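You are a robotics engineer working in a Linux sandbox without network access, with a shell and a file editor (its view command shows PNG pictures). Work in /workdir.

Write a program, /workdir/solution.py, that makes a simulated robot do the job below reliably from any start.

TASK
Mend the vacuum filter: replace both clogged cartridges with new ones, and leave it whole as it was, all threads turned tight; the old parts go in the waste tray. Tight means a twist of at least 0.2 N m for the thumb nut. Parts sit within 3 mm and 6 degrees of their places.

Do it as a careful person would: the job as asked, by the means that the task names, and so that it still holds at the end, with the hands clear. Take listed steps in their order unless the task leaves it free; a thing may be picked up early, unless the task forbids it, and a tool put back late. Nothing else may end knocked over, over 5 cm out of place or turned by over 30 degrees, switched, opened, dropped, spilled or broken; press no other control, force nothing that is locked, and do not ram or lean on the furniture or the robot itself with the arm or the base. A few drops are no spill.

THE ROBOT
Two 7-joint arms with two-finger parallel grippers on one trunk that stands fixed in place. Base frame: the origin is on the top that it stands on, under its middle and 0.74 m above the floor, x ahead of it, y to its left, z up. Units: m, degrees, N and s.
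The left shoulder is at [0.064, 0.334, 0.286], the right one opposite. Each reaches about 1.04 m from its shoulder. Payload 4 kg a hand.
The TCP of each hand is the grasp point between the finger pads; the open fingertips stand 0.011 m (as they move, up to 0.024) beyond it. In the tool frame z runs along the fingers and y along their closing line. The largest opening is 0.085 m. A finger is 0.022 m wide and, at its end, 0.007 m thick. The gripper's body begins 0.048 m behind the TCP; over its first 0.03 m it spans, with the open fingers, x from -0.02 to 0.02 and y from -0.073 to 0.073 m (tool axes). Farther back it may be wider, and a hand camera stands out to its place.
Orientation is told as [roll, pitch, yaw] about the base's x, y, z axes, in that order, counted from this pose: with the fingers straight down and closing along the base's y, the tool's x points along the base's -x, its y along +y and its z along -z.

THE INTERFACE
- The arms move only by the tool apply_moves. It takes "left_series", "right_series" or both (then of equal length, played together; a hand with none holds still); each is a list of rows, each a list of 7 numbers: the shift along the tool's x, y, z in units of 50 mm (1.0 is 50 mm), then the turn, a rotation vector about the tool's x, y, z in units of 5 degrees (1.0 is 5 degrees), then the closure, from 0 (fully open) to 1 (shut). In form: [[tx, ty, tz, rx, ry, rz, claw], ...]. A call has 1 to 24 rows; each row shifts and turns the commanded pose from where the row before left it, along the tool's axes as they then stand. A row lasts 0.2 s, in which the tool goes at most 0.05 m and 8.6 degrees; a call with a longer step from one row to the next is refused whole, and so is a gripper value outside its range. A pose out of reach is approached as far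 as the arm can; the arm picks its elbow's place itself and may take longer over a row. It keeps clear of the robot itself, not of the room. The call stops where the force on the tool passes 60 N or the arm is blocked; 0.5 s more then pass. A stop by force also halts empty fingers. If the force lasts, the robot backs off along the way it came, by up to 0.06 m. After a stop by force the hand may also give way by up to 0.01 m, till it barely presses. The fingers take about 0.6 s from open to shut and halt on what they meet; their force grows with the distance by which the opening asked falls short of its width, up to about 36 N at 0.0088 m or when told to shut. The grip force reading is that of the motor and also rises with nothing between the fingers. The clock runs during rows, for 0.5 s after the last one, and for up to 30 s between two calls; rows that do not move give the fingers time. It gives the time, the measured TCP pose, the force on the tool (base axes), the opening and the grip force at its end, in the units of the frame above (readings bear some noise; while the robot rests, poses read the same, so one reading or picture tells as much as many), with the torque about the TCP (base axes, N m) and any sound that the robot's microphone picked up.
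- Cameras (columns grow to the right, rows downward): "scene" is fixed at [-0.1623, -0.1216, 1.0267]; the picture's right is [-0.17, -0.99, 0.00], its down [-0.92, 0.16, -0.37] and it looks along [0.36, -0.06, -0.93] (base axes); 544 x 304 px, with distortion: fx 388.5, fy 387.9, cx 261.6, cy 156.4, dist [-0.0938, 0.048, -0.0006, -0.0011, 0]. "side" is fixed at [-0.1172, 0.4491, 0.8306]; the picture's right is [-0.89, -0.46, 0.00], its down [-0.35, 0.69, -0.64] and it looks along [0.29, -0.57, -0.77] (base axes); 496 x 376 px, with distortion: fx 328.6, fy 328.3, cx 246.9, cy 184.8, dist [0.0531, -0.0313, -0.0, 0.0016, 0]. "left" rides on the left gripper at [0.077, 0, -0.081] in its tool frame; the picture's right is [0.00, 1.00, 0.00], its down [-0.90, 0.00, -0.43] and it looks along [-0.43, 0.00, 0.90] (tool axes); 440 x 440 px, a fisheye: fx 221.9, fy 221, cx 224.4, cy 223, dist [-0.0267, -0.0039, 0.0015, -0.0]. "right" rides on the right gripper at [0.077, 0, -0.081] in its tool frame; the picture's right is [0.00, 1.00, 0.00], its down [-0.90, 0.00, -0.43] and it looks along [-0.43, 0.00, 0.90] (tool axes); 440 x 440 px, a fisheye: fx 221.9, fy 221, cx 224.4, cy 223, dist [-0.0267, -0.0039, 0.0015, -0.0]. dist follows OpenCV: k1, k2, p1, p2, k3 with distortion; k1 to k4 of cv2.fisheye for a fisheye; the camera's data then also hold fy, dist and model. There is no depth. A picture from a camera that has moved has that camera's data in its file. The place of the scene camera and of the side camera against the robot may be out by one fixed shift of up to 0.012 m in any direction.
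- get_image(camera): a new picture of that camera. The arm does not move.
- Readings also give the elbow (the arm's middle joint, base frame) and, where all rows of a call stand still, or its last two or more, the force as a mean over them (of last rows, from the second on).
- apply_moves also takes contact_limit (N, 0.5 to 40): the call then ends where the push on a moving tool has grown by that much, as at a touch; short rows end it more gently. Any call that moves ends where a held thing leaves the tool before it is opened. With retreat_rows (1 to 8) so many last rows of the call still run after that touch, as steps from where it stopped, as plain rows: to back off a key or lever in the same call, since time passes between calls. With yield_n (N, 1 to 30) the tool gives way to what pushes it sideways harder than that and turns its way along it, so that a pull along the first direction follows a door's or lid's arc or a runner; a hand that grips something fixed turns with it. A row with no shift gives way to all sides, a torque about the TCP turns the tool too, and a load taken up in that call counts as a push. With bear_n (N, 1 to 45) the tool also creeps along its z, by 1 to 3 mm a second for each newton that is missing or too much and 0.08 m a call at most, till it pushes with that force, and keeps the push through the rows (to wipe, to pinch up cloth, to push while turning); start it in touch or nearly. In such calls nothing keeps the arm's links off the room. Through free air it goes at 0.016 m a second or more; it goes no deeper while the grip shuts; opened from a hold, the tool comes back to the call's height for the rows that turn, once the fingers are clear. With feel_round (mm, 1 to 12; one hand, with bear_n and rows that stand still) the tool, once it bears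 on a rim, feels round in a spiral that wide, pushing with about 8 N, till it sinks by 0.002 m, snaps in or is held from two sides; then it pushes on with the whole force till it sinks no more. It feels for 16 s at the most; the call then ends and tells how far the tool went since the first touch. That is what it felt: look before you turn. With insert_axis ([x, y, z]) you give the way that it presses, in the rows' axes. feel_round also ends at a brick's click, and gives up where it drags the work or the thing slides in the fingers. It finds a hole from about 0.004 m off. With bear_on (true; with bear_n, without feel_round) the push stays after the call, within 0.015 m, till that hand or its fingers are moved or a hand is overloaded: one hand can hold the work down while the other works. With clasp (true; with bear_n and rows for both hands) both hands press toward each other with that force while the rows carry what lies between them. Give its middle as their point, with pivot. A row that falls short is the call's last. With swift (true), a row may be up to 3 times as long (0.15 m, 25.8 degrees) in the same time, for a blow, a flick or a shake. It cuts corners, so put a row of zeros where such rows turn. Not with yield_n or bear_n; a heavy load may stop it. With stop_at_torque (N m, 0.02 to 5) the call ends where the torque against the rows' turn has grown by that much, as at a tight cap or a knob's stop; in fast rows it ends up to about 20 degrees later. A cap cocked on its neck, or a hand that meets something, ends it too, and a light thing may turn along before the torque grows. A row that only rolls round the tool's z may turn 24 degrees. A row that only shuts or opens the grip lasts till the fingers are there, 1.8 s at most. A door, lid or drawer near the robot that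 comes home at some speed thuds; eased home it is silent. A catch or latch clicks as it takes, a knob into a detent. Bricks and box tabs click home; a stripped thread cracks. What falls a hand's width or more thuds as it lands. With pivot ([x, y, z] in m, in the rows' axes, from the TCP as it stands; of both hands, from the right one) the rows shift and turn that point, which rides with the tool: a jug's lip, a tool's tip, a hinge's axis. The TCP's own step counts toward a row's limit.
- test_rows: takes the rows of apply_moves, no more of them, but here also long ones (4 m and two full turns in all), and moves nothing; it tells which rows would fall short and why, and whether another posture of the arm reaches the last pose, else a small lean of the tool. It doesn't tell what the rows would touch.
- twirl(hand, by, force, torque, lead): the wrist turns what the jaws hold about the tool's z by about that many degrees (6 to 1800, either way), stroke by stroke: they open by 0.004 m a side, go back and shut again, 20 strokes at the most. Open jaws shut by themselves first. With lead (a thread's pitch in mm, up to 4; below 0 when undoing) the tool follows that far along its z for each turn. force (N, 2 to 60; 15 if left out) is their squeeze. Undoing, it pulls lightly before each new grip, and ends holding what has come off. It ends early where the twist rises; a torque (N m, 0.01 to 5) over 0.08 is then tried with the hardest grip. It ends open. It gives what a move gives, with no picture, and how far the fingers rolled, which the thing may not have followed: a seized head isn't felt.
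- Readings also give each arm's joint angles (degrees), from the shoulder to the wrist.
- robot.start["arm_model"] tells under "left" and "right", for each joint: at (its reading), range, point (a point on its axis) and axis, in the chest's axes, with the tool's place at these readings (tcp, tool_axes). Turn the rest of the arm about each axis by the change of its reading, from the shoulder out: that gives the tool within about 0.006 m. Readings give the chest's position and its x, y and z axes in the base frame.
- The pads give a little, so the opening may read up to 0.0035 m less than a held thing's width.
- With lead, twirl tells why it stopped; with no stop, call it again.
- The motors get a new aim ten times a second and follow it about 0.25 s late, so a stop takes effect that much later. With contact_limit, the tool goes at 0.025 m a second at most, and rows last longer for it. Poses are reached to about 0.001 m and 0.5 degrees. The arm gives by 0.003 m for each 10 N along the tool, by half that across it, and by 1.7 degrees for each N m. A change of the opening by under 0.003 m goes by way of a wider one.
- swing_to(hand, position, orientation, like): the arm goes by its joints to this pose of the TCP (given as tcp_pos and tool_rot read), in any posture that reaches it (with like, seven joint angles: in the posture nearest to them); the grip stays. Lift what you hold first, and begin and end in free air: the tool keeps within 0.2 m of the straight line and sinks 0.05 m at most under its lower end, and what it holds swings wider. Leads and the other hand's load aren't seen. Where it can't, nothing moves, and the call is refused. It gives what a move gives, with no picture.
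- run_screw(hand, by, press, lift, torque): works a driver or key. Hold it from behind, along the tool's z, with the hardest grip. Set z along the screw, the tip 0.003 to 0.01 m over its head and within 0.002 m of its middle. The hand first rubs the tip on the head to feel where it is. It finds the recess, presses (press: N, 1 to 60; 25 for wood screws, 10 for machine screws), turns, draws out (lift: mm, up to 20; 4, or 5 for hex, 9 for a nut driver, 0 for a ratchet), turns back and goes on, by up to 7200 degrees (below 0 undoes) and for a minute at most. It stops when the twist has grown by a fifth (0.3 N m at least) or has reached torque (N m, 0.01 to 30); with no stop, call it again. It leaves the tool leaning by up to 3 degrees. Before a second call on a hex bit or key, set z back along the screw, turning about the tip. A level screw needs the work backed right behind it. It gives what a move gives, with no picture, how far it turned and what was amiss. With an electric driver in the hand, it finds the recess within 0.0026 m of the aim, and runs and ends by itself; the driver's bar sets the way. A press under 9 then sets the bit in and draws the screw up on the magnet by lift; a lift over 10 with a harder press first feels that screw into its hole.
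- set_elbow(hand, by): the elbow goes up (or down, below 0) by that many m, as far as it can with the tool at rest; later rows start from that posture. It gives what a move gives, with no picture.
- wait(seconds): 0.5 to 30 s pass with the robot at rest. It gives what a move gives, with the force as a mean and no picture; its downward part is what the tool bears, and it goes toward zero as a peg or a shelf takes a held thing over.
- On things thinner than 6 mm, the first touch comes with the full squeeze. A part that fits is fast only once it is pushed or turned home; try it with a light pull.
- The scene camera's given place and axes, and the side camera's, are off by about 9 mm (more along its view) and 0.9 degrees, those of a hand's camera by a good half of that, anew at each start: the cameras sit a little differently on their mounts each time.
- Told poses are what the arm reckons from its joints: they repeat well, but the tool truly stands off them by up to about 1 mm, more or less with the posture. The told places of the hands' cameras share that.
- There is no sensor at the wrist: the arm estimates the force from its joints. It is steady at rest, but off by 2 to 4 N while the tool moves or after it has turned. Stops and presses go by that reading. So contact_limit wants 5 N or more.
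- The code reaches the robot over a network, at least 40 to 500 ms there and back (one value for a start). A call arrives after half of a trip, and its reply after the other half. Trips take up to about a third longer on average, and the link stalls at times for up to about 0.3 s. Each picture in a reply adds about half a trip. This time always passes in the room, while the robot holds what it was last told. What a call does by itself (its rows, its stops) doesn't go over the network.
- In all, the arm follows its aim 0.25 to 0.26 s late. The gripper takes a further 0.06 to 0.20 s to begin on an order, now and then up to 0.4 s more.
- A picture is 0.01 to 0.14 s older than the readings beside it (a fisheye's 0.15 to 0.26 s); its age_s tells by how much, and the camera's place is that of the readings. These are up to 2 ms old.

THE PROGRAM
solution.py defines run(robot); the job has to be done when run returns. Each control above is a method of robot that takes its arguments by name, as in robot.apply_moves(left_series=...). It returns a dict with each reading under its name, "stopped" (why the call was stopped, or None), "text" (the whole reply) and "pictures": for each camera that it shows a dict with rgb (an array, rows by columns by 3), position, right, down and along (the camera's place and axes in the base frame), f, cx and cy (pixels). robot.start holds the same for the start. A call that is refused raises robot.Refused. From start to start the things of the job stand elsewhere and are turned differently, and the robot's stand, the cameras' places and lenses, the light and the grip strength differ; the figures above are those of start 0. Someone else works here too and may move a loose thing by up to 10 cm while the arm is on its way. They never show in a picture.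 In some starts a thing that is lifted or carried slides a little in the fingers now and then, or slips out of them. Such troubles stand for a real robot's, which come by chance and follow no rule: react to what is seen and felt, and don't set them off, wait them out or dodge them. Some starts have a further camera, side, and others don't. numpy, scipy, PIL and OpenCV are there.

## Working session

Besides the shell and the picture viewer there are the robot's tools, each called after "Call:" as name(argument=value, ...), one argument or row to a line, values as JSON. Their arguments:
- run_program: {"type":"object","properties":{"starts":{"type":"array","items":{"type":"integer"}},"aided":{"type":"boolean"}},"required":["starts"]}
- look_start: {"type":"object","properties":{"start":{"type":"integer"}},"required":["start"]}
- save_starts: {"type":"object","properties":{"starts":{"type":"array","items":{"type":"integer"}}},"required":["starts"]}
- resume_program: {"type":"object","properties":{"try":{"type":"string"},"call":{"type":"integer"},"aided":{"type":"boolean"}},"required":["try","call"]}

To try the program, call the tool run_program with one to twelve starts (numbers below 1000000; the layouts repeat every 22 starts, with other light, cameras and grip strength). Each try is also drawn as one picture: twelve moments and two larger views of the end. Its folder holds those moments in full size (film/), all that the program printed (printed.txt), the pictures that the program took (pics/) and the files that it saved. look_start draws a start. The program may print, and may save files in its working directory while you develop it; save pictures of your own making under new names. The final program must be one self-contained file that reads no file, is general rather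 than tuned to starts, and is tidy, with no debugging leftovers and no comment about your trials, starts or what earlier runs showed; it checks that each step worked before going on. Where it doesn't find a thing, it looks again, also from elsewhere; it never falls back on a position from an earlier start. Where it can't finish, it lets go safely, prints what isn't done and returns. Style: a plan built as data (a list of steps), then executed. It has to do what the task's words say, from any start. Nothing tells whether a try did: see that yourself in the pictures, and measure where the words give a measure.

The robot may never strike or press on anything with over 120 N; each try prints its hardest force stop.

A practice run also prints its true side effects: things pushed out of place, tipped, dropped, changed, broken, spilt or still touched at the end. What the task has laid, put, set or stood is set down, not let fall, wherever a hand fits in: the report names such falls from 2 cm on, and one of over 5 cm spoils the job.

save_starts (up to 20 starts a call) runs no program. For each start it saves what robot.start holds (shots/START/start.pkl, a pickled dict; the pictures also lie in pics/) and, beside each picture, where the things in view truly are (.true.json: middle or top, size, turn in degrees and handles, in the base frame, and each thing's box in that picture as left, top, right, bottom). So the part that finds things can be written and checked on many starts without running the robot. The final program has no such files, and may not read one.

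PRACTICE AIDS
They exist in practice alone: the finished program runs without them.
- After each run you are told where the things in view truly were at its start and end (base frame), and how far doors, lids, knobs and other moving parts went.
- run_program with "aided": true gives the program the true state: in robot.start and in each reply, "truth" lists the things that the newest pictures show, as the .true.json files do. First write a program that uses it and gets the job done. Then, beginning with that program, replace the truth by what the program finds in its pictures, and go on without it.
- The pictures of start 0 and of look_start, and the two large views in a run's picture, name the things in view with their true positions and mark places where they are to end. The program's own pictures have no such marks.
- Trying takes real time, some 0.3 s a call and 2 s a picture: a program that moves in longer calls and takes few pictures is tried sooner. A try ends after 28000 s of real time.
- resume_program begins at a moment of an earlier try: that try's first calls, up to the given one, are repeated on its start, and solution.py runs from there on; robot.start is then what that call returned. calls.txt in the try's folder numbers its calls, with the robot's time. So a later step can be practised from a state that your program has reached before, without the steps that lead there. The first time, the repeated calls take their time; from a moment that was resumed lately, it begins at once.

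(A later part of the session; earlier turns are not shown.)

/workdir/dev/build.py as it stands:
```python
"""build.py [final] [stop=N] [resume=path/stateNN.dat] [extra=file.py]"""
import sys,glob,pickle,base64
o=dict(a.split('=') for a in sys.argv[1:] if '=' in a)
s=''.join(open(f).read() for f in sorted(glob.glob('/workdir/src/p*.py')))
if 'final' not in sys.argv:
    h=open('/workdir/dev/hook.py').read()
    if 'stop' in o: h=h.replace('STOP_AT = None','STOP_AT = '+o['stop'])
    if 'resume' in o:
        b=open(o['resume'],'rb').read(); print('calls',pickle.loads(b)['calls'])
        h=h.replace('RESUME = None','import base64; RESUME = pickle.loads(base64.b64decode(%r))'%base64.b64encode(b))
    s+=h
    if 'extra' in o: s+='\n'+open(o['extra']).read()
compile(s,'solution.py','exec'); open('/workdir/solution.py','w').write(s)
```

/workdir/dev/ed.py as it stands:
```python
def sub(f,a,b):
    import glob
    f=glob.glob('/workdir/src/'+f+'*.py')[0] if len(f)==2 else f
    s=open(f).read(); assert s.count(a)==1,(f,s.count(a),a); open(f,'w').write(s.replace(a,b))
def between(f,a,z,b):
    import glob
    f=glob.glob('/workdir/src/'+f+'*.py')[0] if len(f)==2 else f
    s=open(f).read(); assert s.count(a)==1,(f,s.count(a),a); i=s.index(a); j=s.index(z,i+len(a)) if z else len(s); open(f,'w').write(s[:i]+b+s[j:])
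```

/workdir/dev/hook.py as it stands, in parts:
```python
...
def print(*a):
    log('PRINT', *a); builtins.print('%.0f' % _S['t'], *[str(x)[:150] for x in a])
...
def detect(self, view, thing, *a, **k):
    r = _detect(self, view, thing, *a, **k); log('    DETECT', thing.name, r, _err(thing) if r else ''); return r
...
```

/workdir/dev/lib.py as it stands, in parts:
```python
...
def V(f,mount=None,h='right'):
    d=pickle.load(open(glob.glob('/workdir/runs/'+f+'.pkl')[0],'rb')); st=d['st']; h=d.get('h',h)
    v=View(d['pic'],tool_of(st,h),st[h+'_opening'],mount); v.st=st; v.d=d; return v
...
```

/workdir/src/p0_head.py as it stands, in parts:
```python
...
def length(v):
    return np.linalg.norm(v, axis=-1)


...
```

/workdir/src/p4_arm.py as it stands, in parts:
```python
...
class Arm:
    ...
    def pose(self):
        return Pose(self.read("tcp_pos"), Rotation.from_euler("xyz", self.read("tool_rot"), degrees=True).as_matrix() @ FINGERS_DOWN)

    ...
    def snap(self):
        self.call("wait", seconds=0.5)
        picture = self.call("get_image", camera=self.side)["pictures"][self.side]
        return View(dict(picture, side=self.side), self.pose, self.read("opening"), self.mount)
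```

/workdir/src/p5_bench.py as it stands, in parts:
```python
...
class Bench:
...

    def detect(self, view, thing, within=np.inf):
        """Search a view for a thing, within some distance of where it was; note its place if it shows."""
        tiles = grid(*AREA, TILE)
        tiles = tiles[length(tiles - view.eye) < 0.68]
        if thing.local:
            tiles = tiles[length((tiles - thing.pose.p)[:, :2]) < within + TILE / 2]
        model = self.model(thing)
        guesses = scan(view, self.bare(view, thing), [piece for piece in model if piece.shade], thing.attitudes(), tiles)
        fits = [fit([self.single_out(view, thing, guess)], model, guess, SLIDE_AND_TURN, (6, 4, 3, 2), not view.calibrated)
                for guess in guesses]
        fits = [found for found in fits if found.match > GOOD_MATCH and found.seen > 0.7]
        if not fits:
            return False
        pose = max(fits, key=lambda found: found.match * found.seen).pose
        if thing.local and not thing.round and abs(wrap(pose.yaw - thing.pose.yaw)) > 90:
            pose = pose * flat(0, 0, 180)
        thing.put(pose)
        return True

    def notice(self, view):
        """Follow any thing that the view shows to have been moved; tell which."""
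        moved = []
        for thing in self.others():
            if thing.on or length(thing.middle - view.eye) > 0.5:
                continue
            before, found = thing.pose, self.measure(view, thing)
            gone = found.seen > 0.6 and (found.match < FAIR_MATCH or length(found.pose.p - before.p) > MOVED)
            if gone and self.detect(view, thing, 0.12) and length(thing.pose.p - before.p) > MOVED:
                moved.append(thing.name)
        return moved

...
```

View /workdir/v/b.png

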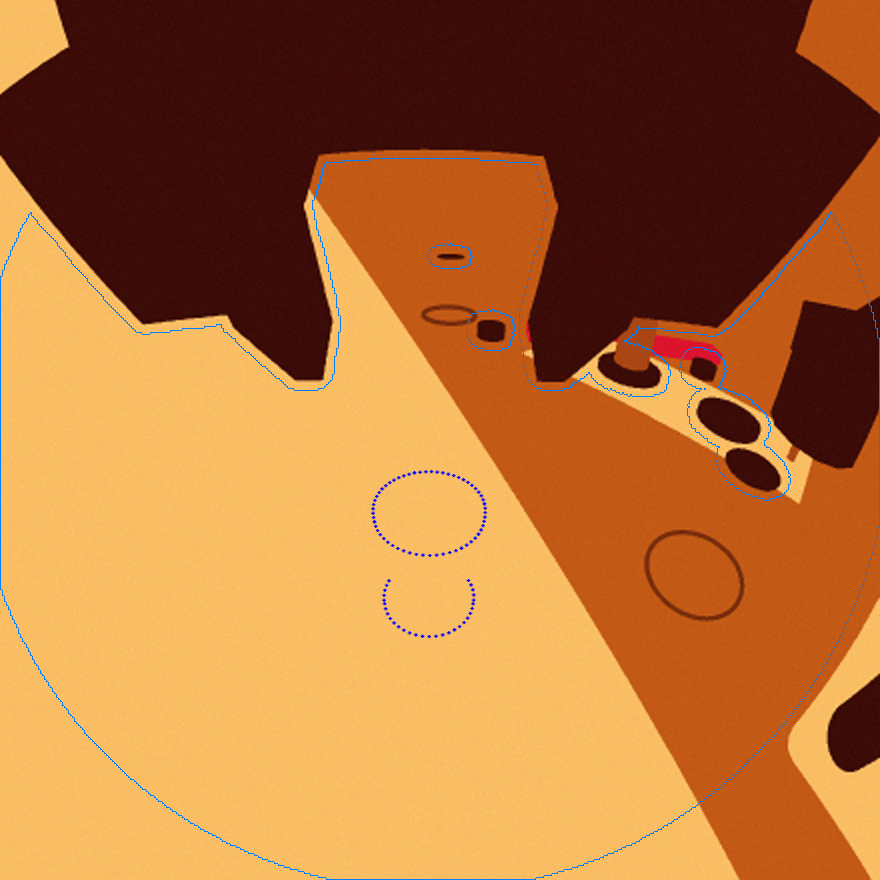

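```bash
cd /workdir/dev; python3 - <<'E'
from ed import *
sub('p5','''        fits = [found for found in fits if found.match > GOOD_MATCH and found.seen > 0.7]
''','''        fits = [found for found in fits if found.match > least and found.seen > 0.7
                and (not thing.local or length((found.pose.p - thing.pose.p)[:2]) < within)]
''')
sub('p5','def detect(self, view, thing, within=np.inf):','def detect(self, view, thing, within=np.inf, least=GOOD_MATCH):')
sub('p5','if gone and self.detect(view, thing, 0.12) and','if gone and self.detect(view, thing, 0.12, max(GOOD_MATCH, found.match - 0.02)) and')
E
cd ..; python3 dev/build.py
```

```text
(no output)
```

Call:
run_program(
  starts=[3,6,12,17],
  aided=true,
)

```text
start 3: the program ran to its end; ended at 485 s after 94 calls; force stops 0; side effects: twin nut is still touched; picture: runs/014_start3/film.png
truly, at the start (base frame, m): filter manifold middle [0.148, -0.016, 0.058], turned -96.0 degrees; new cartridge middle [-0.001, -0.102, 0.028], turned -124.0 degrees; filter bowl middle [0.152, 0.026, 0.064], turned -96.0 degrees; new cartridge middle [0.027, -0.186, 0.028], turned -105.0 degrees; filter bowl middle [0.143, -0.057, 0.064], turned -96.0 degrees; filter yoke middle [0.148, -0.016, 0.104], turned -96.0 degrees; thumb nut middle [0.157, 0.078, 0.119], turned -96.0 degrees; thumb nut middle [0.138, -0.109, 0.119], turned -96.0 degrees; clogged cartridge middle [0.152, 0.026, 0.063], turned -96.0 degrees; clogged cartridge middle [0.143, -0.057, 0.063], turned -96.0 degrees; waste tray top [0.263, 0.329, 0.004], turned -99.0 degrees; leaflet middle [0.358, -0.023, 0.133], turned -91.0 degrees; waste tray middle [0.263, 0.329, 0.015], turned -99.0 degrees
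truly, at the end (base frame, m): filter manifold middle [0.135, -0.022, 0.058], turned -106.0 degrees; new cartridge middle [-0.001, -0.102, 0.028], turned -124.0 degrees; filter bowl middle [0.146, 0.018, 0.064], turned -106.0 degrees; new cartridge middle [0.027, -0.186, 0.028], turned -105.0 degrees; filter bowl middle [0.123, -0.062, 0.064], turned -107.0 degrees; filter yoke middle [0.135, -0.022, 0.104], turned -106.0 degrees; thumb nut middle [0.16, 0.069, 0.119], turned -106.0 degrees; thumb nut middle [0.11, -0.112, 0.187], turned 114.0 degrees; clogged cartridge middle [0.147, 0.018, 0.063], turned -106.0 degrees; clogged cartridge middle [0.123, -0.062, 0.063], turned -106.0 degrees; waste tray top [0.263, 0.329, 0.004], turned -99.0 degrees; leaflet middle [0.358, -0.023, 0.133], turned -91.0 degrees; brown mailer left inner wall middle [-0.019, -0.907, 0.002], turned to 0.0 degrees (shut 90.0, open 0.0); brown mailer left wall top middle [-0.019, -0.934, 0.002], turned to -0.0 degrees (shut 90.0, open 0.0)
truly, parts that move: door lever turns from 0 (shut) to 40 (open) degrees: -0 at the start, -0 to -0 on the way, -0 at the end; brown mailer left inner wall turns from 90 (shut) to 0 (open) degrees: 0 at the start, 0 to 0 on the way, 0 at the end; brown mailer left wall top turns from 90 (shut) to 0 (open) degrees: -0 at the start, -0 to -0 on the way, -0 at the end
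279 unscrew the first thumb nut: nut 1 does not come off
416 unscrew the first thumb nut: nut 1 does not come off
485 unscrew the first thumb nut: there is no room to set nut 1 down
485 unscrew the first thumb nut: there is no room to set nut 1 down
485 unscrew the first thumb nut: there is no room to set nut 1 down
485 unscrew the first thumb nut: there is no room to set nut 1 down
485 unscrew the first thumb nut: there is no room to set nut 1 down
485 unscrew the first thumb nut: there is no room to set nut 1 down
485 letting go: there is no room to set nut 1 down
485 letting go: there is no room to set nut 1 down
485 letting go: there is no room to set nut 1 down
485 NOT DONE from unscrew the first thumb nut

start 6: the program ran to its end; ended at 1938 s after 783 calls; force stops 0; side effects: none; picture: runs/014_start6/film.png
truly, at the start (base frame, m): filter manifold middle [0.163, -0.062, 0.058], turned -63.0 degrees; new cartridge middle [-0.021, -0.257, 0.028], turned -74.0 degrees; filter bowl middle [0.144, -0.025, 0.064], turned -63.0 degrees; new cartridge middle [0.175, -0.273, 0.028], turned -58.0 degrees; filter bowl middle [0.182, -0.1, 0.064], turned -63.0 degrees; filter yoke middle [0.163, -0.062, 0.104], turned -63.0 degrees; thumb nut middle [0.12, 0.021, 0.119], turned -63.0 degrees; thumb nut middle [0.205, -0.146, 0.119], turned -63.0 degrees; clogged cartridge middle [0.144, -0.025, 0.063], turned -63.0 degrees; clogged cartridge middle [0.182, -0.1, 0.063], turned -63.0 degrees; waste tray top [0.202, 0.18, 0.004], turned -90.0 degrees; leaflet middle [0.4, -0.126, 0.133], turned -85.0 degrees; waste tray middle [0.202, 0.18, 0.015], turned -90.0 degrees
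truly, at the end (base frame, m): filter manifold middle [0.161, -0.062, 0.058], turned -64.0 degrees; new cartridge middle [0.142, -0.024, 0.063], turned 120.0 degrees; filter bowl middle [0.142, -0.025, 0.064], turned 56.0 degrees; new cartridge middle [0.179, -0.1, 0.063], turned -74.0 degrees; filter bowl middle [0.179, -0.101, 0.064], turned -94.0 degrees; filter yoke middle [0.16, -0.062, 0.104], turned -64.0 degrees; thumb nut middle [0.12, 0.022, 0.119], turned -81.0 degrees; thumb nut middle [0.202, -0.147, 0.119], turned 44.0 degrees; clogged cartridge middle [0.201, 0.14, 0.032], turned -108.0 degrees; clogged cartridge middle [0.202, 0.218, 0.032], turned -63.0 degrees; waste tray top [0.202, 0.18, 0.004], turned -90.0 degrees; waste tray middle [0.202, 0.18, 0.015], turned -90.0 degrees
truly, parts that move: door lever turns from 0 (shut) to 40 (open) degrees: -0 at the start, -0 to -0 on the way, -0 at the end
1118 put the second bowl back: bowl 2 is not where it was
1751 nut 2 is tight: 0.38 N m
1930 nut 1 is tight: 0.36 N m
1938 The filter is mended. 93 views

start 12: the program ran to its end; ended at 2233 s after 960 calls; force stops 0; side effects: none; picture: runs/014_start12/film.png
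truly, at the start (base frame, m): filter manifold middle [0.181, 0.138, 0.058], turned -99.0 degrees; new cartridge middle [0.08, -0.079, 0.028], turned -122.0 degrees; filter bowl middle [0.187, 0.18, 0.064], turned -99.0 degrees; new cartridge middle [0.191, -0.091, 0.028], turned -93.0 degrees; filter bowl middle [0.174, 0.097, 0.064], turned -99.0 degrees; filter yoke middle [0.181, 0.138, 0.104], turned -99.0 degrees; thumb nut middle [0.195, 0.231, 0.119], turned -99.0 degrees; thumb nut middle [0.166, 0.046, 0.119], turned -99.0 degrees; clogged cartridge middle [0.187, 0.18, 0.063], turned -99.0 degrees; clogged cartridge middle [0.174, 0.097, 0.063], turned -99.0 degrees; waste tray top [0.224, 0.423, 0.004], turned -53.0 degrees; leaflet middle [0.415, 0.082, 0.133], turned -90.0 degrees; door lever middle [0.464, 0.861, 0.281], turned to -0.0 degrees (shut 0.0, open 40.0); waste tray middle [0.224, 0.423, 0.015], turned -53.0 degrees
truly, at the end (base frame, m): filter manifold middle [0.182, 0.137, 0.058], turned -100.0 degrees; new cartridge middle [0.175, 0.095, 0.063], turned -139.0 degrees; filter bowl middle [0.189, 0.178, 0.064], turned -55.0 degrees; new cartridge middle [0.19, 0.178, 0.063], turned -93.0 degrees; filter bowl middle [0.175, 0.095, 0.064], turned -100.0 degrees; filter yoke middle [0.182, 0.137, 0.104], turned -100.0 degrees; thumb nut middle [0.198, 0.23, 0.119], turned 66.0 degrees; thumb nut middle [0.166, 0.045, 0.119], turned 127.0 degrees; clogged cartridge middle [0.2, 0.454, 0.032], turned -99.0 degrees; clogged cartridge middle [0.25, 0.387, 0.032], turned 96.0 degrees; waste tray top [0.224, 0.423, 0.004], turned -53.0 degrees; leaflet middle [0.415, 0.082, 0.133], turned -90.0 degrees
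truly, parts that move: door lever turns from 0 (shut) to 40 (open) degrees: -0 at the start, -0 to -0 on the way, -0 at the end; brown mailer left inner wall turns from 90 (shut) to 0 (open) degrees: 0 at the start, 0 to 0 on the way, 0 at the end; brown mailer left wall top turns from 90 (shut) to 0 (open) degrees: -0 at the start, -0 to -0 on the way, -0 at the end; brown mailer left outer wall turns from 90 (shut) to 0 (open) degrees: -0 at the start, -0 to -0 on the way, -0 at the end; brown mailer left back ear turns from 90 (shut) to 0 (open) degrees: 0 at the start, 0 to 0 on the way, 0 at the end; brown mailer left front ear turns from 90 (shut) to 0 (open) degrees: -0 at the start, -0 to -0 on the way, -0 at the end
1025 fit the second new cartridge: new cartridge 2 is not where it was
1209 put the yoke back: yoke is not where it was
1233 put the yoke back: yoke is not where it was
1258 put the yoke back: yoke is not where it was
1282 put the yoke back: yoke is not where it was
1904 nut 2 is tight: 0.33 N m
2078 tighten the first thumb nut: nut 1 took only 0.21 N m
2220 nut 1 is tight: 0.27 N m
2232 The filter is mended. 107 views

start 17: the program ran to its end; ended at 2057 s after 852 calls; force stops 0; side effects: none; picture: runs/014_start17/film.png
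truly, at the start (base frame, m): filter manifold middle [0.162, -0.076, 0.058], turned -92.0 degrees; new cartridge middle [-0.009, -0.18, 0.028], turned -66.0 degrees; filter bowl middle [0.163, -0.034, 0.064], turned -92.0 degrees; new cartridge middle [0.157, -0.349, 0.028], turned -122.0 degrees; filter bowl middle [0.161, -0.118, 0.064], turned -92.0 degrees; filter yoke middle [0.162, -0.076, 0.104], turned -92.0 degrees; thumb nut middle [0.164, 0.018, 0.119], turned -92.0 degrees; thumb nut middle [0.159, -0.17, 0.119], turned -92.0 degrees; clogged cartridge middle [0.163, -0.034, 0.063], turned -92.0 degrees; clogged cartridge middle [0.161, -0.118, 0.063], turned -92.0 degrees; waste tray top [0.312, 0.187, 0.004], turned -66.0 degrees; leaflet middle [0.379, -0.15, 0.133], turned -98.0 degrees; waste tray middle [0.312, 0.187, 0.015], turned -66.0 degrees
truly, at the end (base frame, m): filter manifold middle [0.159, -0.077, 0.058], turned -94.0 degrees; new cartridge middle [0.161, -0.036, 0.063], turned -22.0 degrees; filter bowl middle [0.162, -0.036, 0.064], turned -4.0 degrees; new cartridge middle [0.156, -0.119, 0.063], turned -154.0 degrees; filter bowl middle [0.156, -0.119, 0.064], turned -92.0 degrees; filter yoke middle [0.158, -0.078, 0.104], turned -94.0 degrees; thumb nut middle [0.165, 0.016, 0.119], turned -44.0 degrees; thumb nut middle [0.153, -0.171, 0.119], turned -54.0 degrees; clogged cartridge middle [0.328, 0.15, 0.032], turned -62.0 degrees; clogged cartridge middle [0.298, 0.224, 0.032], turned -92.0 degrees; waste tray top [0.312, 0.187, 0.004], turned -66.0 degrees; waste tray middle [0.312, 0.187, 0.015], turned -66.0 degrees
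1118 put the second bowl back: bowl 2 slid in the fingers
1829 nut 2 is tight: 0.33 N m
2020 nut 1 is tight: 0.27 N m
2027 look the filter over: nut 2 is off its place
2031 look the filter over: nut 2 is off its place
2035 look the filter over: nut 2 is off its place
2039 look the filter over: nut 2 is off its place
2043 look the filter over: nut 2 is off its place
2047 look the filter over: nut 2 is off its place
2051 look the filter over: nut 2 is off its place
2055 look the filter over: nut 2 is off its place
2057 NOT DONE from look the filter over
```

```bash
cd /workdir; cat > dev/lg.py <<'E'
"""lg.py run t0 t1 [regex]"""
import sys,re,glob
f=glob.glob('/workdir/runs/'+sys.argv[1].replace(':','_start')+'/log.txt')[0]; t0,t1=map(float,sys.argv[2:4]); rx=sys.argv[4] if len(sys.argv)>4 else ''
for l in open(f):
    try: t=float(l[:7])
    except ValueError: print(l.rstrip()); continue
    if not t0<=t<=t1 or 'get_image' in l or ('wait sec' in l and 'wait' not in rx) or not re.search(rx,l): continue
    l=re.sub(r'apply_moves (l|r)\w+_series=(\d+) rows \[[^\]]*, ([\d.]+)\]',r'\1\2 c\3',l)
    l=re.sub(r'stopped in row (\d+) \(\w+ hand\): the force on the tool changed[^"]*',r'TOUCH\1',l)
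    l=l.replace('contact_limit=6.0','CL').replace(', ',' ').replace(' 0.',' .').replace('[0.','[.').replace('-0.','-.').replace('tilt 0 ','').replace(' yaw .0','').replace('cartridge','c')
    print(re.sub(' +',' ',l).strip()[:260])
E
python3 dev/lg.py 014:3 80 490 | grep -v "measure [lnt]"
```

```text
80.9 #31 set_elbow hand=left by=0.048477992515628676 -> [.1204 -.0288 .2007] [-.1 .1 -155.8] [.7 1.4 1.6] [-.5 -.16 -.15] .0852
82.1 VIEW 7 left
82.1 STEP 8 unscrew the first thumb nut calls 33
84.5 #34 l2 c0.42 -> [.1204 -.0288 .2005] [-.1 .1 -155.8] [1.2 .9 2.4] [-.38 -.04 -.16] .0492 cpu .6
88.2 #35 l14 c0.42 -> [.1394 -.109 .2008] [.1 -.2 89.8] [1.1 .7 -.5] [-.4 .02 -.1] .0492
89.3 VIEW 8 left
89.3 measure manifold match .90 seen .85 d .5 at [ .1478 -.0154 .058 ] ERR [-.2 .6 -. ] yaw .2 ttilt 0
89.3 measure manifold match .90 seen .85 d .5 at [ .1478 -.0154 .058 ] ERR [-.2 .6 -. ] yaw .2 ttilt 0
90.6 #38 l1 c0.42 -> [.1384 -.1088 .1727] [-.4 .1 90.1] [-.9 1.0 1.2] [-.34 -.32 -.11] .0492
91.5 #39 l1 c0.42 -> [.1382 -.1087 .173] [.1 .0 90.0] [-.3 1.4 1.2] [-.4 -.28 -.07] .0492
92.7 VIEW 9 left
92.7 measure manifold match .87 seen .76 d .0 at [ .1479 -.0154 .058 ] ERR [-.1 .6 -. ] yaw .1 ttilt 0
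92.7 measure manifold match .87 seen .76 d .0 at [ .1479 -.0154 .058 ] ERR [-.1 .6 -. ] yaw .1 ttilt 0
94.0 #42 l1 c0.42 -> [.1383 -.1097 .173] [.1 .0 90.1] [.9 1.8 .7] [-.45 -.13 -.02] .0492
94.9 #43 l1 c0.42 -> [.1383 -.109 .1728] [.1 .0 90.0] [.5 1.4 .8] [-.38 -.25 .0] .0492
97.4 #44 l9 c0.42 CL -> [.1387 -.1091 .1377] [.1 .0 89.6] [1.2 -.3 .2] [.03 .37 -.09] .0492
98.3 #45 l1 c0.42 -> [.1371 -.1087 .1377] [-.4 .2 90.1] [.8 -2.1 1.3] [.29 .22 -.12] .0492
99.2 #46 l1 c0.42 -> [.1382 -.109 .1379] [.1 .0 90.1] [-.6 -2.2 1.3] [.33 .02 -.13] .0492
165.4 #47 twirl hand=left by=-1200 lead=-1.0 force=30 -> [.1333 -.1104 .1423] [-.1 -.7 -49.1] [-2.5 -1.7 -.3] [.7 -.07 -.1] .0401 ['fingers rolled: -581.0' 'strokes: 5']
238.7 #48 twirl hand=left by=-1200 lead=-1.0 force=30 -> [.1339 -.1098 .1438] [-.9 .1 59.1] [-.3 -1.1 -.5] [.18 -.07 -.13] .0379 ['fingers rolled: -649.0' 'strokes: 6']
262.1 #49 twirl hand=left by=-1200 lead=-1.0 force=30 -> [.1486 -.1125 .1428] [-1.0 -1.5 -2.6] [-1.4 -.9 .6] [.17 -.03 -.11] .0 ['fingers rolled: -119.0' 'strokes: 2' 'stopped: the grip shut on nothing']
274.0 #50 twirl hand=left by=-1200 lead=-1.0 force=30 -> [.149 -.112 .1423] [-1.2 -1.2 8.9] [-.6 -1.6 -1.2] [.38 .15 -.07] .0127 ['fingers rolled: -2.0' 'strokes: 2' 'stopped: it turns too hard or the strokes slip at about .02 N m']
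276.5 #51 twirl hand=left by=-1200 lead=-1.0 force=30 -> [.149 -.112 .1423] [-1.2 -1.3 8.9] [-.3 -1.5 -.9] [.4 .17 -.05] .0 ['fingers rolled: .0' 'strokes: 0' 'stopped: the jaws are shut and hold nothing']
278.7 #52 twirl hand=left by=-1200 lead=-1.0 force=30 -> [.149 -.112 .1423] [-1.2 -1.3 8.9] [-.2 -1.6 -.8] [.41 .19 -.07] .0 ['fingers rolled: .0' 'strokes: 0' 'stopped: the jaws are shut and hold nothing']
278.7 PRINT unscrew the first thumb nut: nut 1 does not come off
280.0 #53 l2 c1.0 -> [.1487 -.1119 .2011] [-1.4 -1.2 8.9] [-.3 -3.0 -1.6] [.73 .29 -.26] .0
281.5 #54 l2 c0.42 -> [.1488 -.1118 .2005] [-1.2 -1.2 8.9] [-.7 -1.7 -1.6] [.55 .21 -.2] .0487
283.9 #55 l8 c0.42 -> [.1379 -.1092 .1995] [-.2 -.1 75.0] [1.5 -2.4 .7] [.28 .22 -.11] .0487
285.9 #56 set_elbow hand=left by=0.025624118316570854 -> [.1382 -.1094 .2003] [-.2 .0 74.9] [.9 .2 .2] [-.06 .14 -.11] .0487
287.0 VIEW 10 left
287.0 measure manifold match .89 seen .84 d 7.9 at [ .1406 -.0183 .058 ] ERR [ .6 -.3 -. ] yaw -.1 ttilt 0
287.0 measure manifold match .89 seen .84 d 7.9 at [ .1406 -.0183 .058 ] ERR [ .6 -.3 -. ] yaw -.1 ttilt 0
288.5 #59 l2 c0.42 -> [.1245 -.1107 .1729] [.3 .0 74.8] [1.9 -1.5 1.8] [.24 .23 -.05] .0487
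289.7 VIEW 11 left
289.7 measure manifold match .86 seen .76 d .5 at [ .1403 -.0179 .058 ] ERR [ .3 .1 -. ] yaw -.0 ttilt 0
289.7 measure manifold match .86 seen .76 d .5 at [ .1403 -.0179 .058 ] ERR [ .3 .1 -. ] yaw -.0 ttilt 0
291.0 #62 l1 c0.42 -> [.1234 -.1102 .1732] [-.2 .0 74.8] [1.8 -1.8 -.3] [.31 .31 -.11] .0487
291.9 #63 l1 c0.42 -> [.1235 -.1104 .1731] [-.2 .0 74.9] [1.9 -1.1 -.9] [.16 .42 -.02] .0487
294.4 #64 l9 c0.42 CL -> [.1239 -.1107 .1366] [-.2 .0 74.9] [-1.0 .4 2.1] [-.16 -.12 .04] .0487
295.3 #65 l1 c0.42 -> [.124 -.1107 .1379] [.3 .0 75.4] [-1.9 .1 2.0] [-.01 -.21 .01] .0487
296.2 #66 l1 c0.42 -> [.1237 -.1106 .1375] [-.1 .0 75.0] [-3.1 .0 1.7] [-.01 -.35 .05] .0487
368.1 #67 twirl hand=left by=-1200 lead=-1.0 force=30 -> [.1234 -.1112 .14] [-.1 -.3 165.1] [-.7 .5 1.1] [-.13 -.09 -.08] .0396 ['fingers rolled: -631.0' 'strokes: 6']
406.7 #68 twirl hand=left by=-1200 lead=-1.0 force=30 -> [.1341 -.1097 .1398] [.6 -.1 17.0] [-2.7 .9 3.1] [.08 -.31 -.02] .0 ['fingers rolled: -213.0' 'strokes: 2' 'stopped: the grip shut on nothing']
408.9 #69 twirl hand=left by=-1200 lead=-1.0 force=30 -> [.1341 -.1097 .1398] [.6 -.1 17.0] [-2.5 .8 2.8] [.11 -.28 -.04] .0 ['fingers rolled: .0' 'strokes: 0' 'stopped: the jaws are shut and hold nothing']
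411.1 #70 twirl hand=left by=-1200 lead=-1.0 force=30 -> [.1341 -.1097 .1398] [.6 -.1 17.0] [-2.7 1.1 3.1] [.09 -.3 -.01] .0 ['fingers rolled: .0' 'strokes: 0' 'stopped: the jaws are shut and hold nothing']
413.3 #71 twirl hand=left by=-1200 lead=-1.0 force=30 -> [.1341 -.1097 .1398] [.6 -.1 17.0] [-2.4 1.2 3.2] [.08 -.25 -.02] .0 ['fingers rolled: .0' 'strokes: 0' 'stopped: the jaws are shut and hold nothing']
415.5 #72 twirl hand=left by=-1200 lead=-1.0 force=30 -> [.1341 -.1097 .1398] [.6 -.1 17.0] [-2.1 1.2 3.1] [.07 -.18 -.03] .0 ['fingers rolled: .0' 'strokes: 0' 'stopped: the jaws are shut and hold nothing']
415.5 PRINT unscrew the first thumb nut: nut 1 does not come off
417.1 #73 l3 c1.0 -> [.1339 -.1099 .2002] [.5 -.1 17.0] [-3.0 .4 .2] [.24 -.53 -.04] .0
418.6 #74 l2 c0.42 -> [.134 -.1101 .1999] [.6 -.1 17.0] [-2.8 .9 .3] [.18 -.51 .02] .0497
420.8 #75 l7 c0.42 -> [.1241 -.1104 .2006] [.1 .1 75.2] [-2.1 .3 2.0] [.08 -.45 -.04] .0497
422.6 #76 set_elbow hand=left by=0.02113613113368018 -> [.1242 -.1102 .2002] [.0 .1 75.1] [-2.2 -1.3 2.0] [.32 -.38 .14] .0497
423.8 VIEW 12 left
423.8 measure manifold match .88 seen .89 d 6.8 at [ .1348 -.0219 .058 ] ERR [-.2 .1 -. ] yaw .4 ttilt 0
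423.8 measure manifold match .88 seen .89 d 6.8 at [ .1348 -.0219 .058 ] ERR [-.2 .1 -. ] yaw .4 ttilt 0
425.2 #79 l2 c0.42 -> [.1094 -.113 .1731] [.1 .0 75.1] [-1.6 .9 3.2] [-.06 -.25 .01] .0497
426.3 #80 l1 c0.42 -> [.1097 -.1119 .1731] [.1 .0 75.1] [-1.6 .1 2.7] [.02 -.24 -.03] .0497
427.2 #81 l1 c0.42 -> [.109 -.1127 .1734] [-.3 .0 74.7] [-.7 -.2 .8] [-.04 -.16 .08] .0497
428.1 #82 l1 c0.42 -> [.1099 -.1124 .1735] [-.3 .1 74.8] [-.7 -.3 .5] [-.01 -.15 .07] .0497
429.3 VIEW 13 left
429.3 measure manifold match .90 seen .76 d .3 at [ .135 -.0217 .058 ] ERR [ . .3 -. ] yaw .4 ttilt 0
429.3 measure manifold match .90 seen .76 d .3 at [ .135 -.0217 .058 ] ERR [ . .3 -. ] yaw .4 ttilt 0
430.6 #85 l1 c0.42 -> [.1099 -.1123 .1721] [.2 .0 75.4] [-.5 -.4 1.2] [.02 -.15 .21] .0497
431.5 #86 l1 c0.42 -> [.11 -.1127 .1735] [.2 .1 74.8] [-.5 .2 1.5] [-.07 -.12 .15] .0497
432.4 #87 l1 c0.42 -> [.11 -.1126 .1733] [.2 .0 74.8] [-.3 .0 1.6] [-.01 -.07 .18] .0497
433.3 #88 l1 c0.42 -> [.109 -.1122 .1719] [-.1 -.3 75.3] [-.3 -.8 1.6] [.1 -.01 .12] .0497
435.8 #89 l9 c0.42 CL -> [.1094 -.1113 .138] [.0 -.3 75.2] [-2.6 -.6 -2.0] [.21 -.54 -.1] .0497
436.7 #90 l1 c0.42 -> [.1102 -.1132 .1382] [-.1 .1 74.9] [-.8 .0 -2.1] [.21 -.21 -.12] .0497
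437.6 #91 l1 c0.42 -> [.1097 -.112 .1376] [-.1 .1 74.8] [-.6 -1.3 -2.4] [.31 -.27 -.06] .0497
482.2 #92 twirl hand=left by=-1200 lead=-1.0 force=30 -> [.11 -.1125 .1436] [.1 .1 155.5] [-1.4 -.1 -.1] [-.08 -.38 -.11] .0269 ['fingers rolled: -441.0' 'strokes: 4' 'stopped: it has come off its thread and is still held']
483.3 #93 l2 c1.0 -> [.11 -.1124 .1434] [.1 .1 155.5] [-1.2 .0 .3] [-.08 -.34 -.11] .0269
484.8 #94 l4 c1.0 -> [.1103 -.1121 .2001] [.0 .1 155.4] [-2.5 1.4 -.6] [-.26 -.51 -.15] .0269
484.8 PRINT unscrew the first thumb nut: there is no room to set nut 1 down
484.8 PRINT unscrew the first thumb nut: there is no room to set nut 1 down
484.8 PRINT unscrew the first thumb nut: there is no room to set nut 1 down
484.8 PRINT unscrew the first thumb nut: there is no room to set nut 1 down
484.8 PRINT unscrew the first thumb nut: there is no room to set nut 1 down
484.8 PRINT unscrew the first thumb nut: there is no room to set nut 1 down
484.8 PRINT letting go: there is no room to set nut 1 down
484.8 PRINT letting go: there is no room to set nut 1 down
484.8 PRINT letting go: there is no room to set nut 1 down
484.8 PRINT NOT DONE from unscrew the first thumb nut
```

View /workdir/runs/014_start6/film.png

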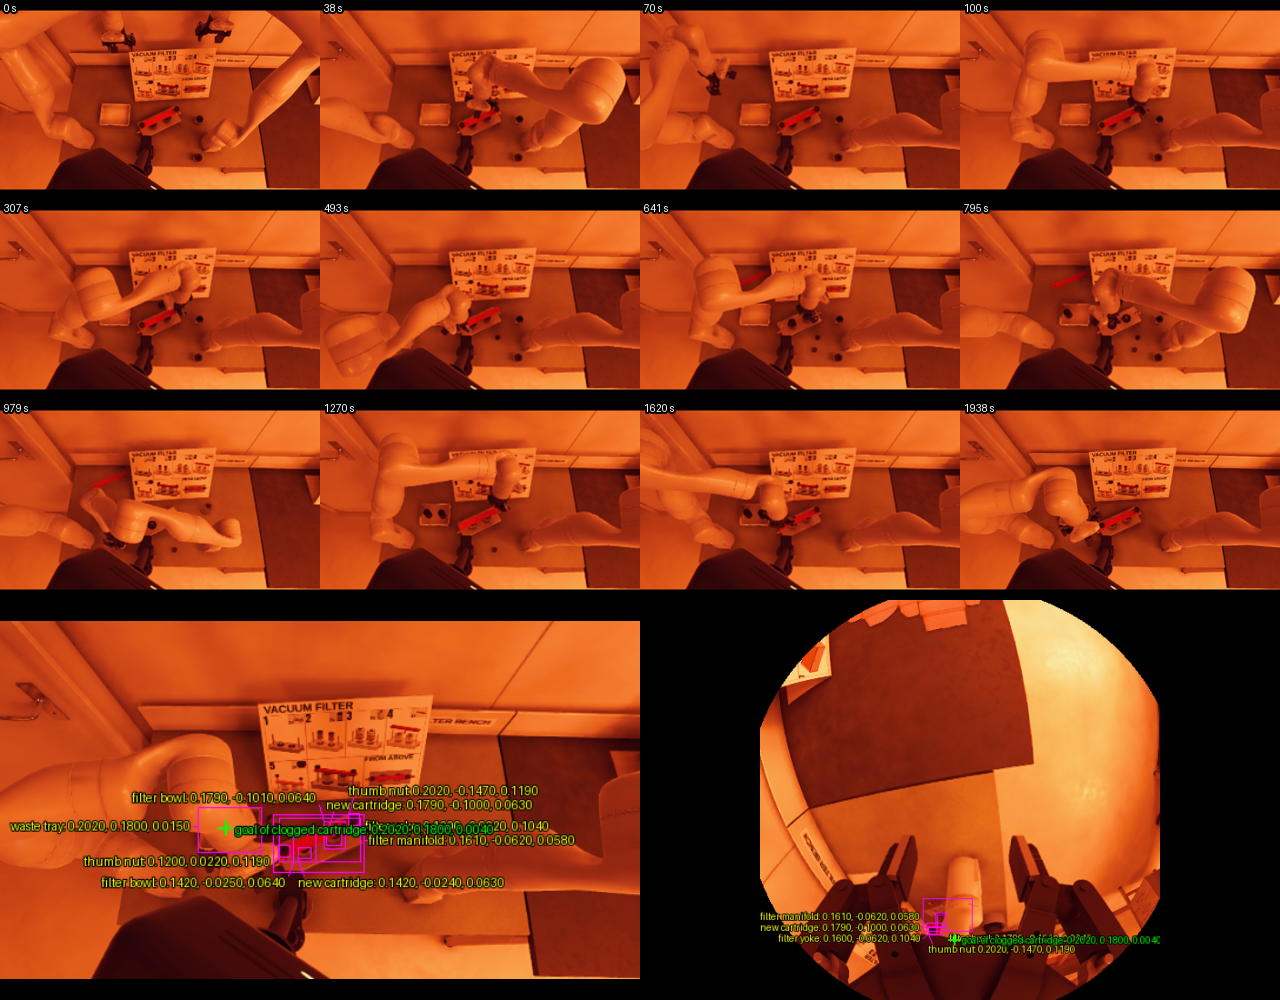

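```bash
cd /workdir; for s in 6 12 17; do echo == $s; python3 dev/lg.py 014:$s 80 2300 "GRIP|PRINT|DETECT|feel_round" | sed 's/at \[[^]]*\] //g' | cut -c1-200; done
```

```text
== 6
322.5 GRIP nut 1 match .78 seen .41 d .4 slid False ERR [ .4 -. -.3] ttilt 1 | before ERR [-. .2 -.3] ttilt 1
561.3 GRIP nut 2 match .66 seen .28 d .0 slid False ERR [ .1 -. -.3] ttilt 1 | before ERR [ .1 -. -.3] ttilt 1
609.0 GRIP yoke match 1.00 seen .69 d .5 slid False ERR [-.1 .3 -.1] yaw -.2 t| before ERR [-. .8 -.1] yaw -.1 ttilt 0
654.6 GRIP bowl 1 match .76 seen .62 d .4 slid False ERR [-.1 .5 -.5] t| before ERR [ .1 .1 -.5] ttilt 0
694.5 GRIP bowl 2 match .59 seen .52 d .7 slid False ERR [-.9 .5 -.5] t| before ERR [-.2 .5 -.5] ttilt 0
707.8 DETECT bowl 2 False
754.6 GRIP old c 1 match 1.00 seen .36 d 1.0 slid False ERR [-.3 -.8 -.4] t| before ERR [-.3 .2 -.4] ttilt 0
800.0 GRIP old c 2 match .87 seen .36 d .3 slid False ERR [-.3 .1 -.5] t| before ERR [-.3 .4 -.5] ttilt 0
858.8 GRIP new c 1 match .65 seen .61 d .6 slid False ERR [-1.4 .7 -.1] t| before ERR [-.8 .6 -.1] ttilt 0
901.6 GRIP new c 1 match .62 seen .26 d .5 slid False ERR [-.4 .9 -.5] t| before ERR [-. .6 -.5] ttilt 0
907.6 GRIP new c 1 match .83 seen .10 d 1.3 slid False tilt 1 ERR [.2 .1 .1] ttilt 1 | before tilt 1 ERR [-1. .8 .1] ttilt 1
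971.4 GRIP new c 2 match .71 seen .46 d .3 slid False ERR [.5 .8 .3] t| before ERR [.2 .6 .3] ttilt 0
1013.8 GRIP new c 2 match .74 seen .38 d .5 slid False ERR [-.4 -.1 .2] t| before ERR [ .1 -.3 .2] ttilt 0
1018.0 GRIP new c 2 match .57 seen .23 d 2.0 slid False ERR [ .5 -.6 . ] t| before ERR [-1.2 .3 . ] ttilt 0
1084.2 GRIP bowl 1 match .71 seen .17 d 1.4 slid False ERR [-1.2 .7 .5] t| before ERR [-.1 . .5] ttilt 0
1087.1 GRIP bowl 1 match .63 seen .23 d .1 slid False tilt 1 ERR [-1.7 1.1 .7] t| before tilt 1 ERR [-1.8 1.2 .7] ttilt 0
1114.2 DETECT bowl 2 False
1118.3 DETECT bowl 2 False
1118.3 DETECT bowl 2 False
1118.3 PRINT put the second bowl back: bowl 2 is not where it was
1125.6 DETECT bowl 2 False
1129.6 DETECT bowl 2 False
1133.0 DETECT bowl 2 True ERR [-.9 .9 . ] ttilt 0
1162.2 GRIP bowl 2 match .72 seen .68 d 1.1 slid False ERR [-.9 1.1 .3] t| before ERR [-.1 .3 .3] ttilt 0
1167.9 GRIP bowl 2 match .73 seen .63 d .3 slid False ERR [-.9 .9 -.4] t| before ERR [-.7 .7 -.4] ttilt 0
1224.4 GRIP yoke match 1.00 seen .70 d .6 slid False ERR [-.1 .6 -.2] yaw -.4 t| before ERR [ .4 1. -.2] yaw -.4 ttilt 0
1227.4 GRIP yoke match 1.00 seen .71 d .2 slid False ERR [-1. .3 .2] yaw -.4 t| before ERR [-1.2 .4 .2] yaw -.4 ttilt 0
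1269.5 GRIP nut 1 match .00 seen .00 d .0 slid False tilt 1 ERR [ .4 -.6 .1] ttilt 1 | before tilt 1 ERR [ .4 -.6 .1] ttilt 1
1272.4 GRIP nut 1 match .00 seen .00 d .0 slid False tilt 1 ERR [ .7 -.4 .2] t| before tilt 1 ERR [ .7 -.4 .2] ttilt 0
1298.1 #551 l5 c1.0 bear_n=8 feel_round=4 -> [.2031 -.1471 .1429] [.2 .1 117.8] [-6.1 -1.3 6.1] [-.24 -.15 -.03] .0267 ['the left tool went since the first touch: [-.0023 -.0007 -.0004]']
1457.2 GRIP nut 2 match .62 seen .32 d .0 slid False ERR [.1 .1 .1] ttilt 1 | before ERR [.1 .1 .1] ttilt 1
1461.0 GRIP nut 2 match .78 seen .27 d .5 slid False ERR [ 1. -.2 -.2] t| before ERR [ .6 . -.2] ttilt 0
1476.3 #594 l5 c1.0 bear_n=8 feel_round=4 -> [.1186 .022 .1435] [.5 -.8 -30.0] [4.6 2.5 -2.3] [-.3 .02 -.03] .0264 ['the left tool went since the first touch: [-.0005 -.0001 -.0001]' 'stopped in row 5
1750.9 PRINT nut 2 is tight: .38 N m
1929.8 PRINT nut 1 is tight: .36 N m
1937.5 PRINT The filter is mended. 93 views
== 12
86.0 DETECT tray True tilt 0
375.6 GRIP nut 1 match .60 seen .42 d 1.3 slid False ERR [ 2.5 .5 -1.7] ttilt 1 | before ERR [ 1.2 .2 -1.7] ttilt 1
642.4 GRIP nut 2 match .60 seen .40 d 2.2 slid True tilt 1 ERR [ 1.2 .5 -.9] ttilt 1 | before tilt 1 ERR [-.5 -.9 -.9] ttilt 1
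690.1 GRIP yoke match .55 seen .77 d .4 slid False ERR [-.7 -.7 .4] yaw -.4 t| before ERR [-.4 -.4 .4] yaw -.3 ttilt 0
703.1 DETECT yoke False
731.8 GRIP bowl 1 match .85 seen .23 d .3 slid False ERR [-1. -.9 .2] t| before ERR [-.8 -.6 .2] ttilt 0
775.6 GRIP bowl 2 match .71 seen .97 d 1.5 slid False ERR [ 1.1 -1.4 -.3] t| before ERR [ .1 -.3 -.3] ttilt 0
818.4 GRIP old c 1 match .94 seen .53 d .0 slid False ERR [-.1 .6 .1] t| before ERR [-.1 .7 .1] ttilt 0
866.7 GRIP old c 2 match .99 seen .61 d .3 slid False ERR [ .4 -1.5 -.4] t| before ERR [ .3 -1.2 -.4] ttilt 0
929.0 GRIP new c 1 match .69 seen .47 d .6 slid False ERR [.3 .7 .3] t| before ERR [.5 .1 .3] ttilt 0
933.1 GRIP new c 1 match .74 seen .31 d .6 slid False ERR [-.4 1.3 .1] t| before ERR [-.3 .7 .1] ttilt 0
982.8 GRIP new c 2 match .72 seen .54 d .4 slid False tilt 1 ERR [ .1 .6 -.5] ttilt 1 | before tilt 1 ERR [ .2 .2 -.5] ttilt 1
1025.3 DETECT new c 2 False
1025.3 DETECT new c 2 False
1025.3 PRINT fit the second new c: new c 2 is not where it was
1033.7 DETECT new c 2 True ERR [ .8 -.5 -. ] ttilt 0
1067.2 GRIP new c 2 match .92 seen .45 d .6 slid False ERR [-1.2 -1.5 .6] t| before ERR [-1. -.9 .6] ttilt 0
1073.1 GRIP new c 2 match .70 seen .19 d 1.2 slid False ERR [-.5 .2 .4] t| before ERR [-.8 -.9 .4] ttilt 0
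1118.2 GRIP bowl 1 match .85 seen .92 d 1.1 slid False ERR [-.2 -2.5 .3] t| before ERR [ .1 -1.4 .3] ttilt 0
1123.1 GRIP bowl 1 match .84 seen .92 d .5 slid False tilt 1 ERR [-.4 -2. -. ] t| before tilt 1 ERR [-.5 -2.4 -. ] ttilt 0
1174.9 GRIP bowl 2 match .80 seen .92 d .6 slid False ERR [-.9 1.1 -.4] t| before ERR [-.7 .6 -.4] ttilt 0
1178.9 GRIP bowl 2 match .84 seen .91 d .1 slid False ERR [-.3 .9 -.2] t| before ERR [-.3 .8 -.2] ttilt 0
1209.4 DETECT yoke False
1209.4 DETECT yoke False
1209.4 PRINT put the yoke back: yoke is not where it was
1219.0 DETECT yoke False
1226.5 DETECT yoke True ERR [ .5 -1. . ] yaw .2 ttilt 0
1233.0 DETECT yoke False
1233.0 DETECT yoke False
1233.0 PRINT put the yoke back: yoke is not where it was
1242.9 DETECT yoke False
1250.5 DETECT yoke True ERR [ .5 -1.4 -. ] yaw -.1 ttilt 0
1258.1 DETECT yoke False
1258.1 DETECT yoke False
1258.1 PRINT put the yoke back: yoke is not where it was
1267.9 DETECT yoke False
1274.7 DETECT yoke True ERR [ .3 -1.4 . ] yaw .1 ttilt 0
1282.0 DETECT yoke False
1282.0 DETECT yoke False
1282.0 PRINT put the yoke back: yoke is not where it was
1290.9 DETECT yoke False
1298.1 DETECT yoke True ERR [ .8 -.7 . ] yaw -.1 ttilt 0
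1305.3 DETECT yoke False
1329.7 GRIP yoke match .85 seen .77 d .3 slid False tilt 1 ERR [-.9 -.9 .3] ttilt 1 | before tilt 1 ERR [-.6 -.8 .3] ttilt 1
1335.7 GRIP yoke match .91 seen .76 d .2 slid False ERR [-.3 -1. .5] yaw -.0 t| before ERR [-.2 -.8 .5] yaw -.1 ttilt 0
1380.4 GRIP nut 1 match .86 seen .42 d .2 slid False ERR [-.3 -.6 -.2] ttilt 1 | before ERR [-.3 -.3 -.2] ttilt 1
1386.2 GRIP nut 1 match .82 seen .41 d .5 slid False tilt 1 ERR [-.4 -1. -.2] ttilt 1 | before tilt 1 ERR [-.3 -.6 -.2] ttilt 1
1408.7 #586 r5 c1.0 bear_n=8 feel_round=4 -> [.1669 .0451 .1416] [.0 -.1 -104.9] [-4.5 -1.0 8.6] [.03 -.12 .17] .0253 ['the right tool went since the first touch: [-.0001 .0001 -.0011]']
1579.0 GRIP nut 2 match .00 seen .00 d .0 slid False tilt 1 ERR [ .3 .4 -.4] ttilt 1 | before tilt 1 ERR [ .3 .4 -.4] ttilt 1
1583.8 GRIP nut 2 match .00 seen .00 d .0 slid False tilt 1 ERR [. .6 .4] ttilt 1 | before tilt 1 ERR [. .6 .4] ttilt 1
1598.7 #629 r5 c1.0 bear_n=8 feel_round=4 -> [.1979 .2301 .1422] [-.1 -.8 -104.6] [-1.6 .6 .8] [-.17 -.19 .01] .0265 ['the right tool went since the first touch: [.0001 .0003 -.0004]' 'stopped in row 
1904.4 PRINT nut 2 is tight: .33 N m
2078.3 PRINT tighten the first thumb nut: nut 1 took only .21 N m
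2220.2 PRINT nut 1 is tight: .27 N m
2232.5 PRINT The filter is mended. 107 views
== 17
300.2 GRIP nut 1 match .81 seen .21 d 3.3 slid True ERR [-.9 -2.7 -1. ] ttilt 1 | before ERR [ .2 .4 -1. ] ttilt 1
566.3 GRIP nut 2 match .45 seen .42 d 1.5 slid False ERR [-1. 1.5 -.8] ttilt 1 | before ERR [-.3 .3 -.8] ttilt 1
612.3 GRIP yoke match 1.00 seen .42 d .6 slid False ERR [ .1 1.8 -.4] yaw -.2 t| before ERR [ .6 1.5 -.4] yaw -.1 ttilt 0
670.8 GRIP bowl 1 match .66 seen .93 d 3.1 slid True ERR [-2.6 -1.8 . ] t| before ERR [-.5 .3 . ] ttilt 0
684.6 DETECT bowl 1 False
727.9 GRIP bowl 2 match .38 seen 1.00 d 2.8 slid True ERR [-2.3 1.3 .2] t| before ERR [-.3 -.7 .2] ttilt 0
773.1 GRIP old c 1 match .51 seen .45 d .4 slid False tilt 1 ERR [-1.3 1.1 -.4] ttilt 1 | before tilt 1 ERR [-1.1 .7 -.4] ttilt 1
821.6 GRIP old c 2 match .60 seen .35 d 2.0 slid True ERR [-2.7 1.5 .3] t| before ERR [-1. .5 .3] ttilt 0
850.0 DETECT new c 1 False
867.4 GRIP new c 1 match .58 seen .43 d 1.2 slid False ERR [ .1 .7 -.5] t| before ERR [ 1. -.1 -.5] ttilt 0
926.8 GRIP new c 1 match .45 seen .38 d 1.5 slid False ERR [-.5 1.6 -.9] ttilt 1 | before ERR [ .2 .3 -.9] ttilt 1
932.8 GRIP new c 1 match .38 seen .30 d 1.3 slid False ERR [-.4 .7 -.8] t| before ERR [-1. 1.8 -.8] ttilt 0
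979.0 GRIP new c 2 match .36 seen .45 d .5 slid False tilt 1 ERR [-.3 -.6 -. ] t| before tilt 1 ERR [-.1 -.2 -. ] ttilt 0
985.1 GRIP new c 2 match .92 seen .28 d 1.1 slid False ERR [-1.2 -1.2 .1] t| before ERR [-.6 -.3 .1] ttilt 0
1028.4 GRIP bowl 1 match .65 seen .92 d 1.7 slid False ERR [-1.8 -1.7 .1] t| before ERR [-1. -.3 .1] ttilt 0
1034.4 GRIP bowl 1 match .64 seen .91 d .1 slid False ERR [-1.5 -2.6 -.2] t| before ERR [-1.4 -2.5 -.2] ttilt 0
1060.1 #401 l5 c1.0 bear_n=8 feel_round=4 -> [.1587 -.1193 .0816] [.5 1.0 -119.1] [.4 .0 -.6] [.01 .38 -.02] .0557 ['the left tool went since the first touch: [-.0024 -.0031 -.0044]' 'stopped in row 5
1118.0 GRIP bowl 2 match .42 seen .92 d 2.1 slid True ERR [-1.7 2.7 -.5] t| before ERR [-.7 .9 -.5] ttilt 0
1118.0 PRINT put the second bowl back: bowl 2 slid in the fingers
1162.9 GRIP bowl 2 match .53 seen .92 d 1.8 slid False ERR [-1.6 2.5 .2] t| before ERR [-.7 .9 .2] ttilt 0
1168.9 GRIP bowl 2 match .57 seen .90 d .2 slid False ERR [-2. 2.6 -. ] t| before ERR [-1.9 2.4 -. ] ttilt 0
1189.2 #472 r5 c1.0 bear_n=8 feel_round=4 -> [.1607 -.0333 .082] [-.5 .7 120.0] [.5 -1.1 -.1] [.18 -.24 -.21] .0552 ['the right tool went since the first touch: [-.0033 .0014 -.0045]' 'stopped in row 
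1224.4 GRIP yoke match .94 seen .75 d .9 slid False ERR [-1. 1. -.1] yaw -.5 t| before ERR [-.3 .4 -.1] ttilt 0
1228.2 GRIP yoke match .93 seen .76 d .1 slid False tilt 1 ERR [-.5 1.1 .2] yaw -.4 t| before tilt 1 ERR [-.5 1.2 .2] yaw -.4 ttilt 0
1250.6 #511 r5 c1.0 bear_n=8 feel_round=4 -> [.1604 -.0759 .1252] [.6 .7 -91.1] [-2.7 -2.0 -2.3] [.25 -.46 -.05] .0279 ['the right tool went since the first touch: [-.0015 .0005 -.0042]' 'stopped in r
1300.6 GRIP nut 1 match .00 seen .00 d .0 slid False ERR [ .3 .6 -. ] ttilt 1 | before ERR [ .3 .6 -. ] ttilt 1
1306.5 GRIP nut 1 match .00 seen .00 d .0 slid False ERR [-.4 1.1 .2] ttilt 1 | before ERR [-.4 1.1 .2] ttilt 1
1332.7 #554 l5 c1.0 bear_n=8 feel_round=4 -> [.1544 -.171 .1421] [-.1 .4 90.2] [-.8 -4.6 6.5] [.45 -.11 -.1] .0249 ['the left tool went since the first touch: [-.0038 -.0015 -.0004]']
1488.7 DETECT nut 2 False
1509.0 GRIP nut 2 match .00 seen .00 d .0 slid False ERR [-.3 -1.3 .3] t| before ERR [-.3 -1.3 .3] ttilt 0
1512.8 GRIP nut 2 match .00 seen .00 d .0 slid False ERR [-.4 -1.1 .2] t| before ERR [-.4 -1.1 .2] ttilt 0
1525.0 #597 r5 c1.0 bear_n=8 feel_round=4 -> [.1656 .0144 .143] [-.1 .5 -90.3] [6.4 2.1 -3.3] [-.14 .29 .09] .0253 ['the right tool went since the first touch: [.0029 -.0001 -.0001]' 'stopped in row 5
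1829.3 PRINT nut 2 is tight: .33 N m
2020.1 PRINT nut 1 is tight: .27 N m
2026.8 PRINT look the filter over: nut 2 is off its place
2030.9 PRINT look the filter over: nut 2 is off its place
2035.0 PRINT look the filter over: nut 2 is off its place
2039.0 PRINT look the filter over: nut 2 is off its place
2043.1 PRINT look the filter over: nut 2 is off its place
2047.2 PRINT look the filter over: nut 2 is off its place
2051.2 PRINT look the filter over: nut 2 is off its place
2055.2 PRINT look the filter over: nut 2 is off its place
2056.9 PRINT NOT DONE from look the filter over
```

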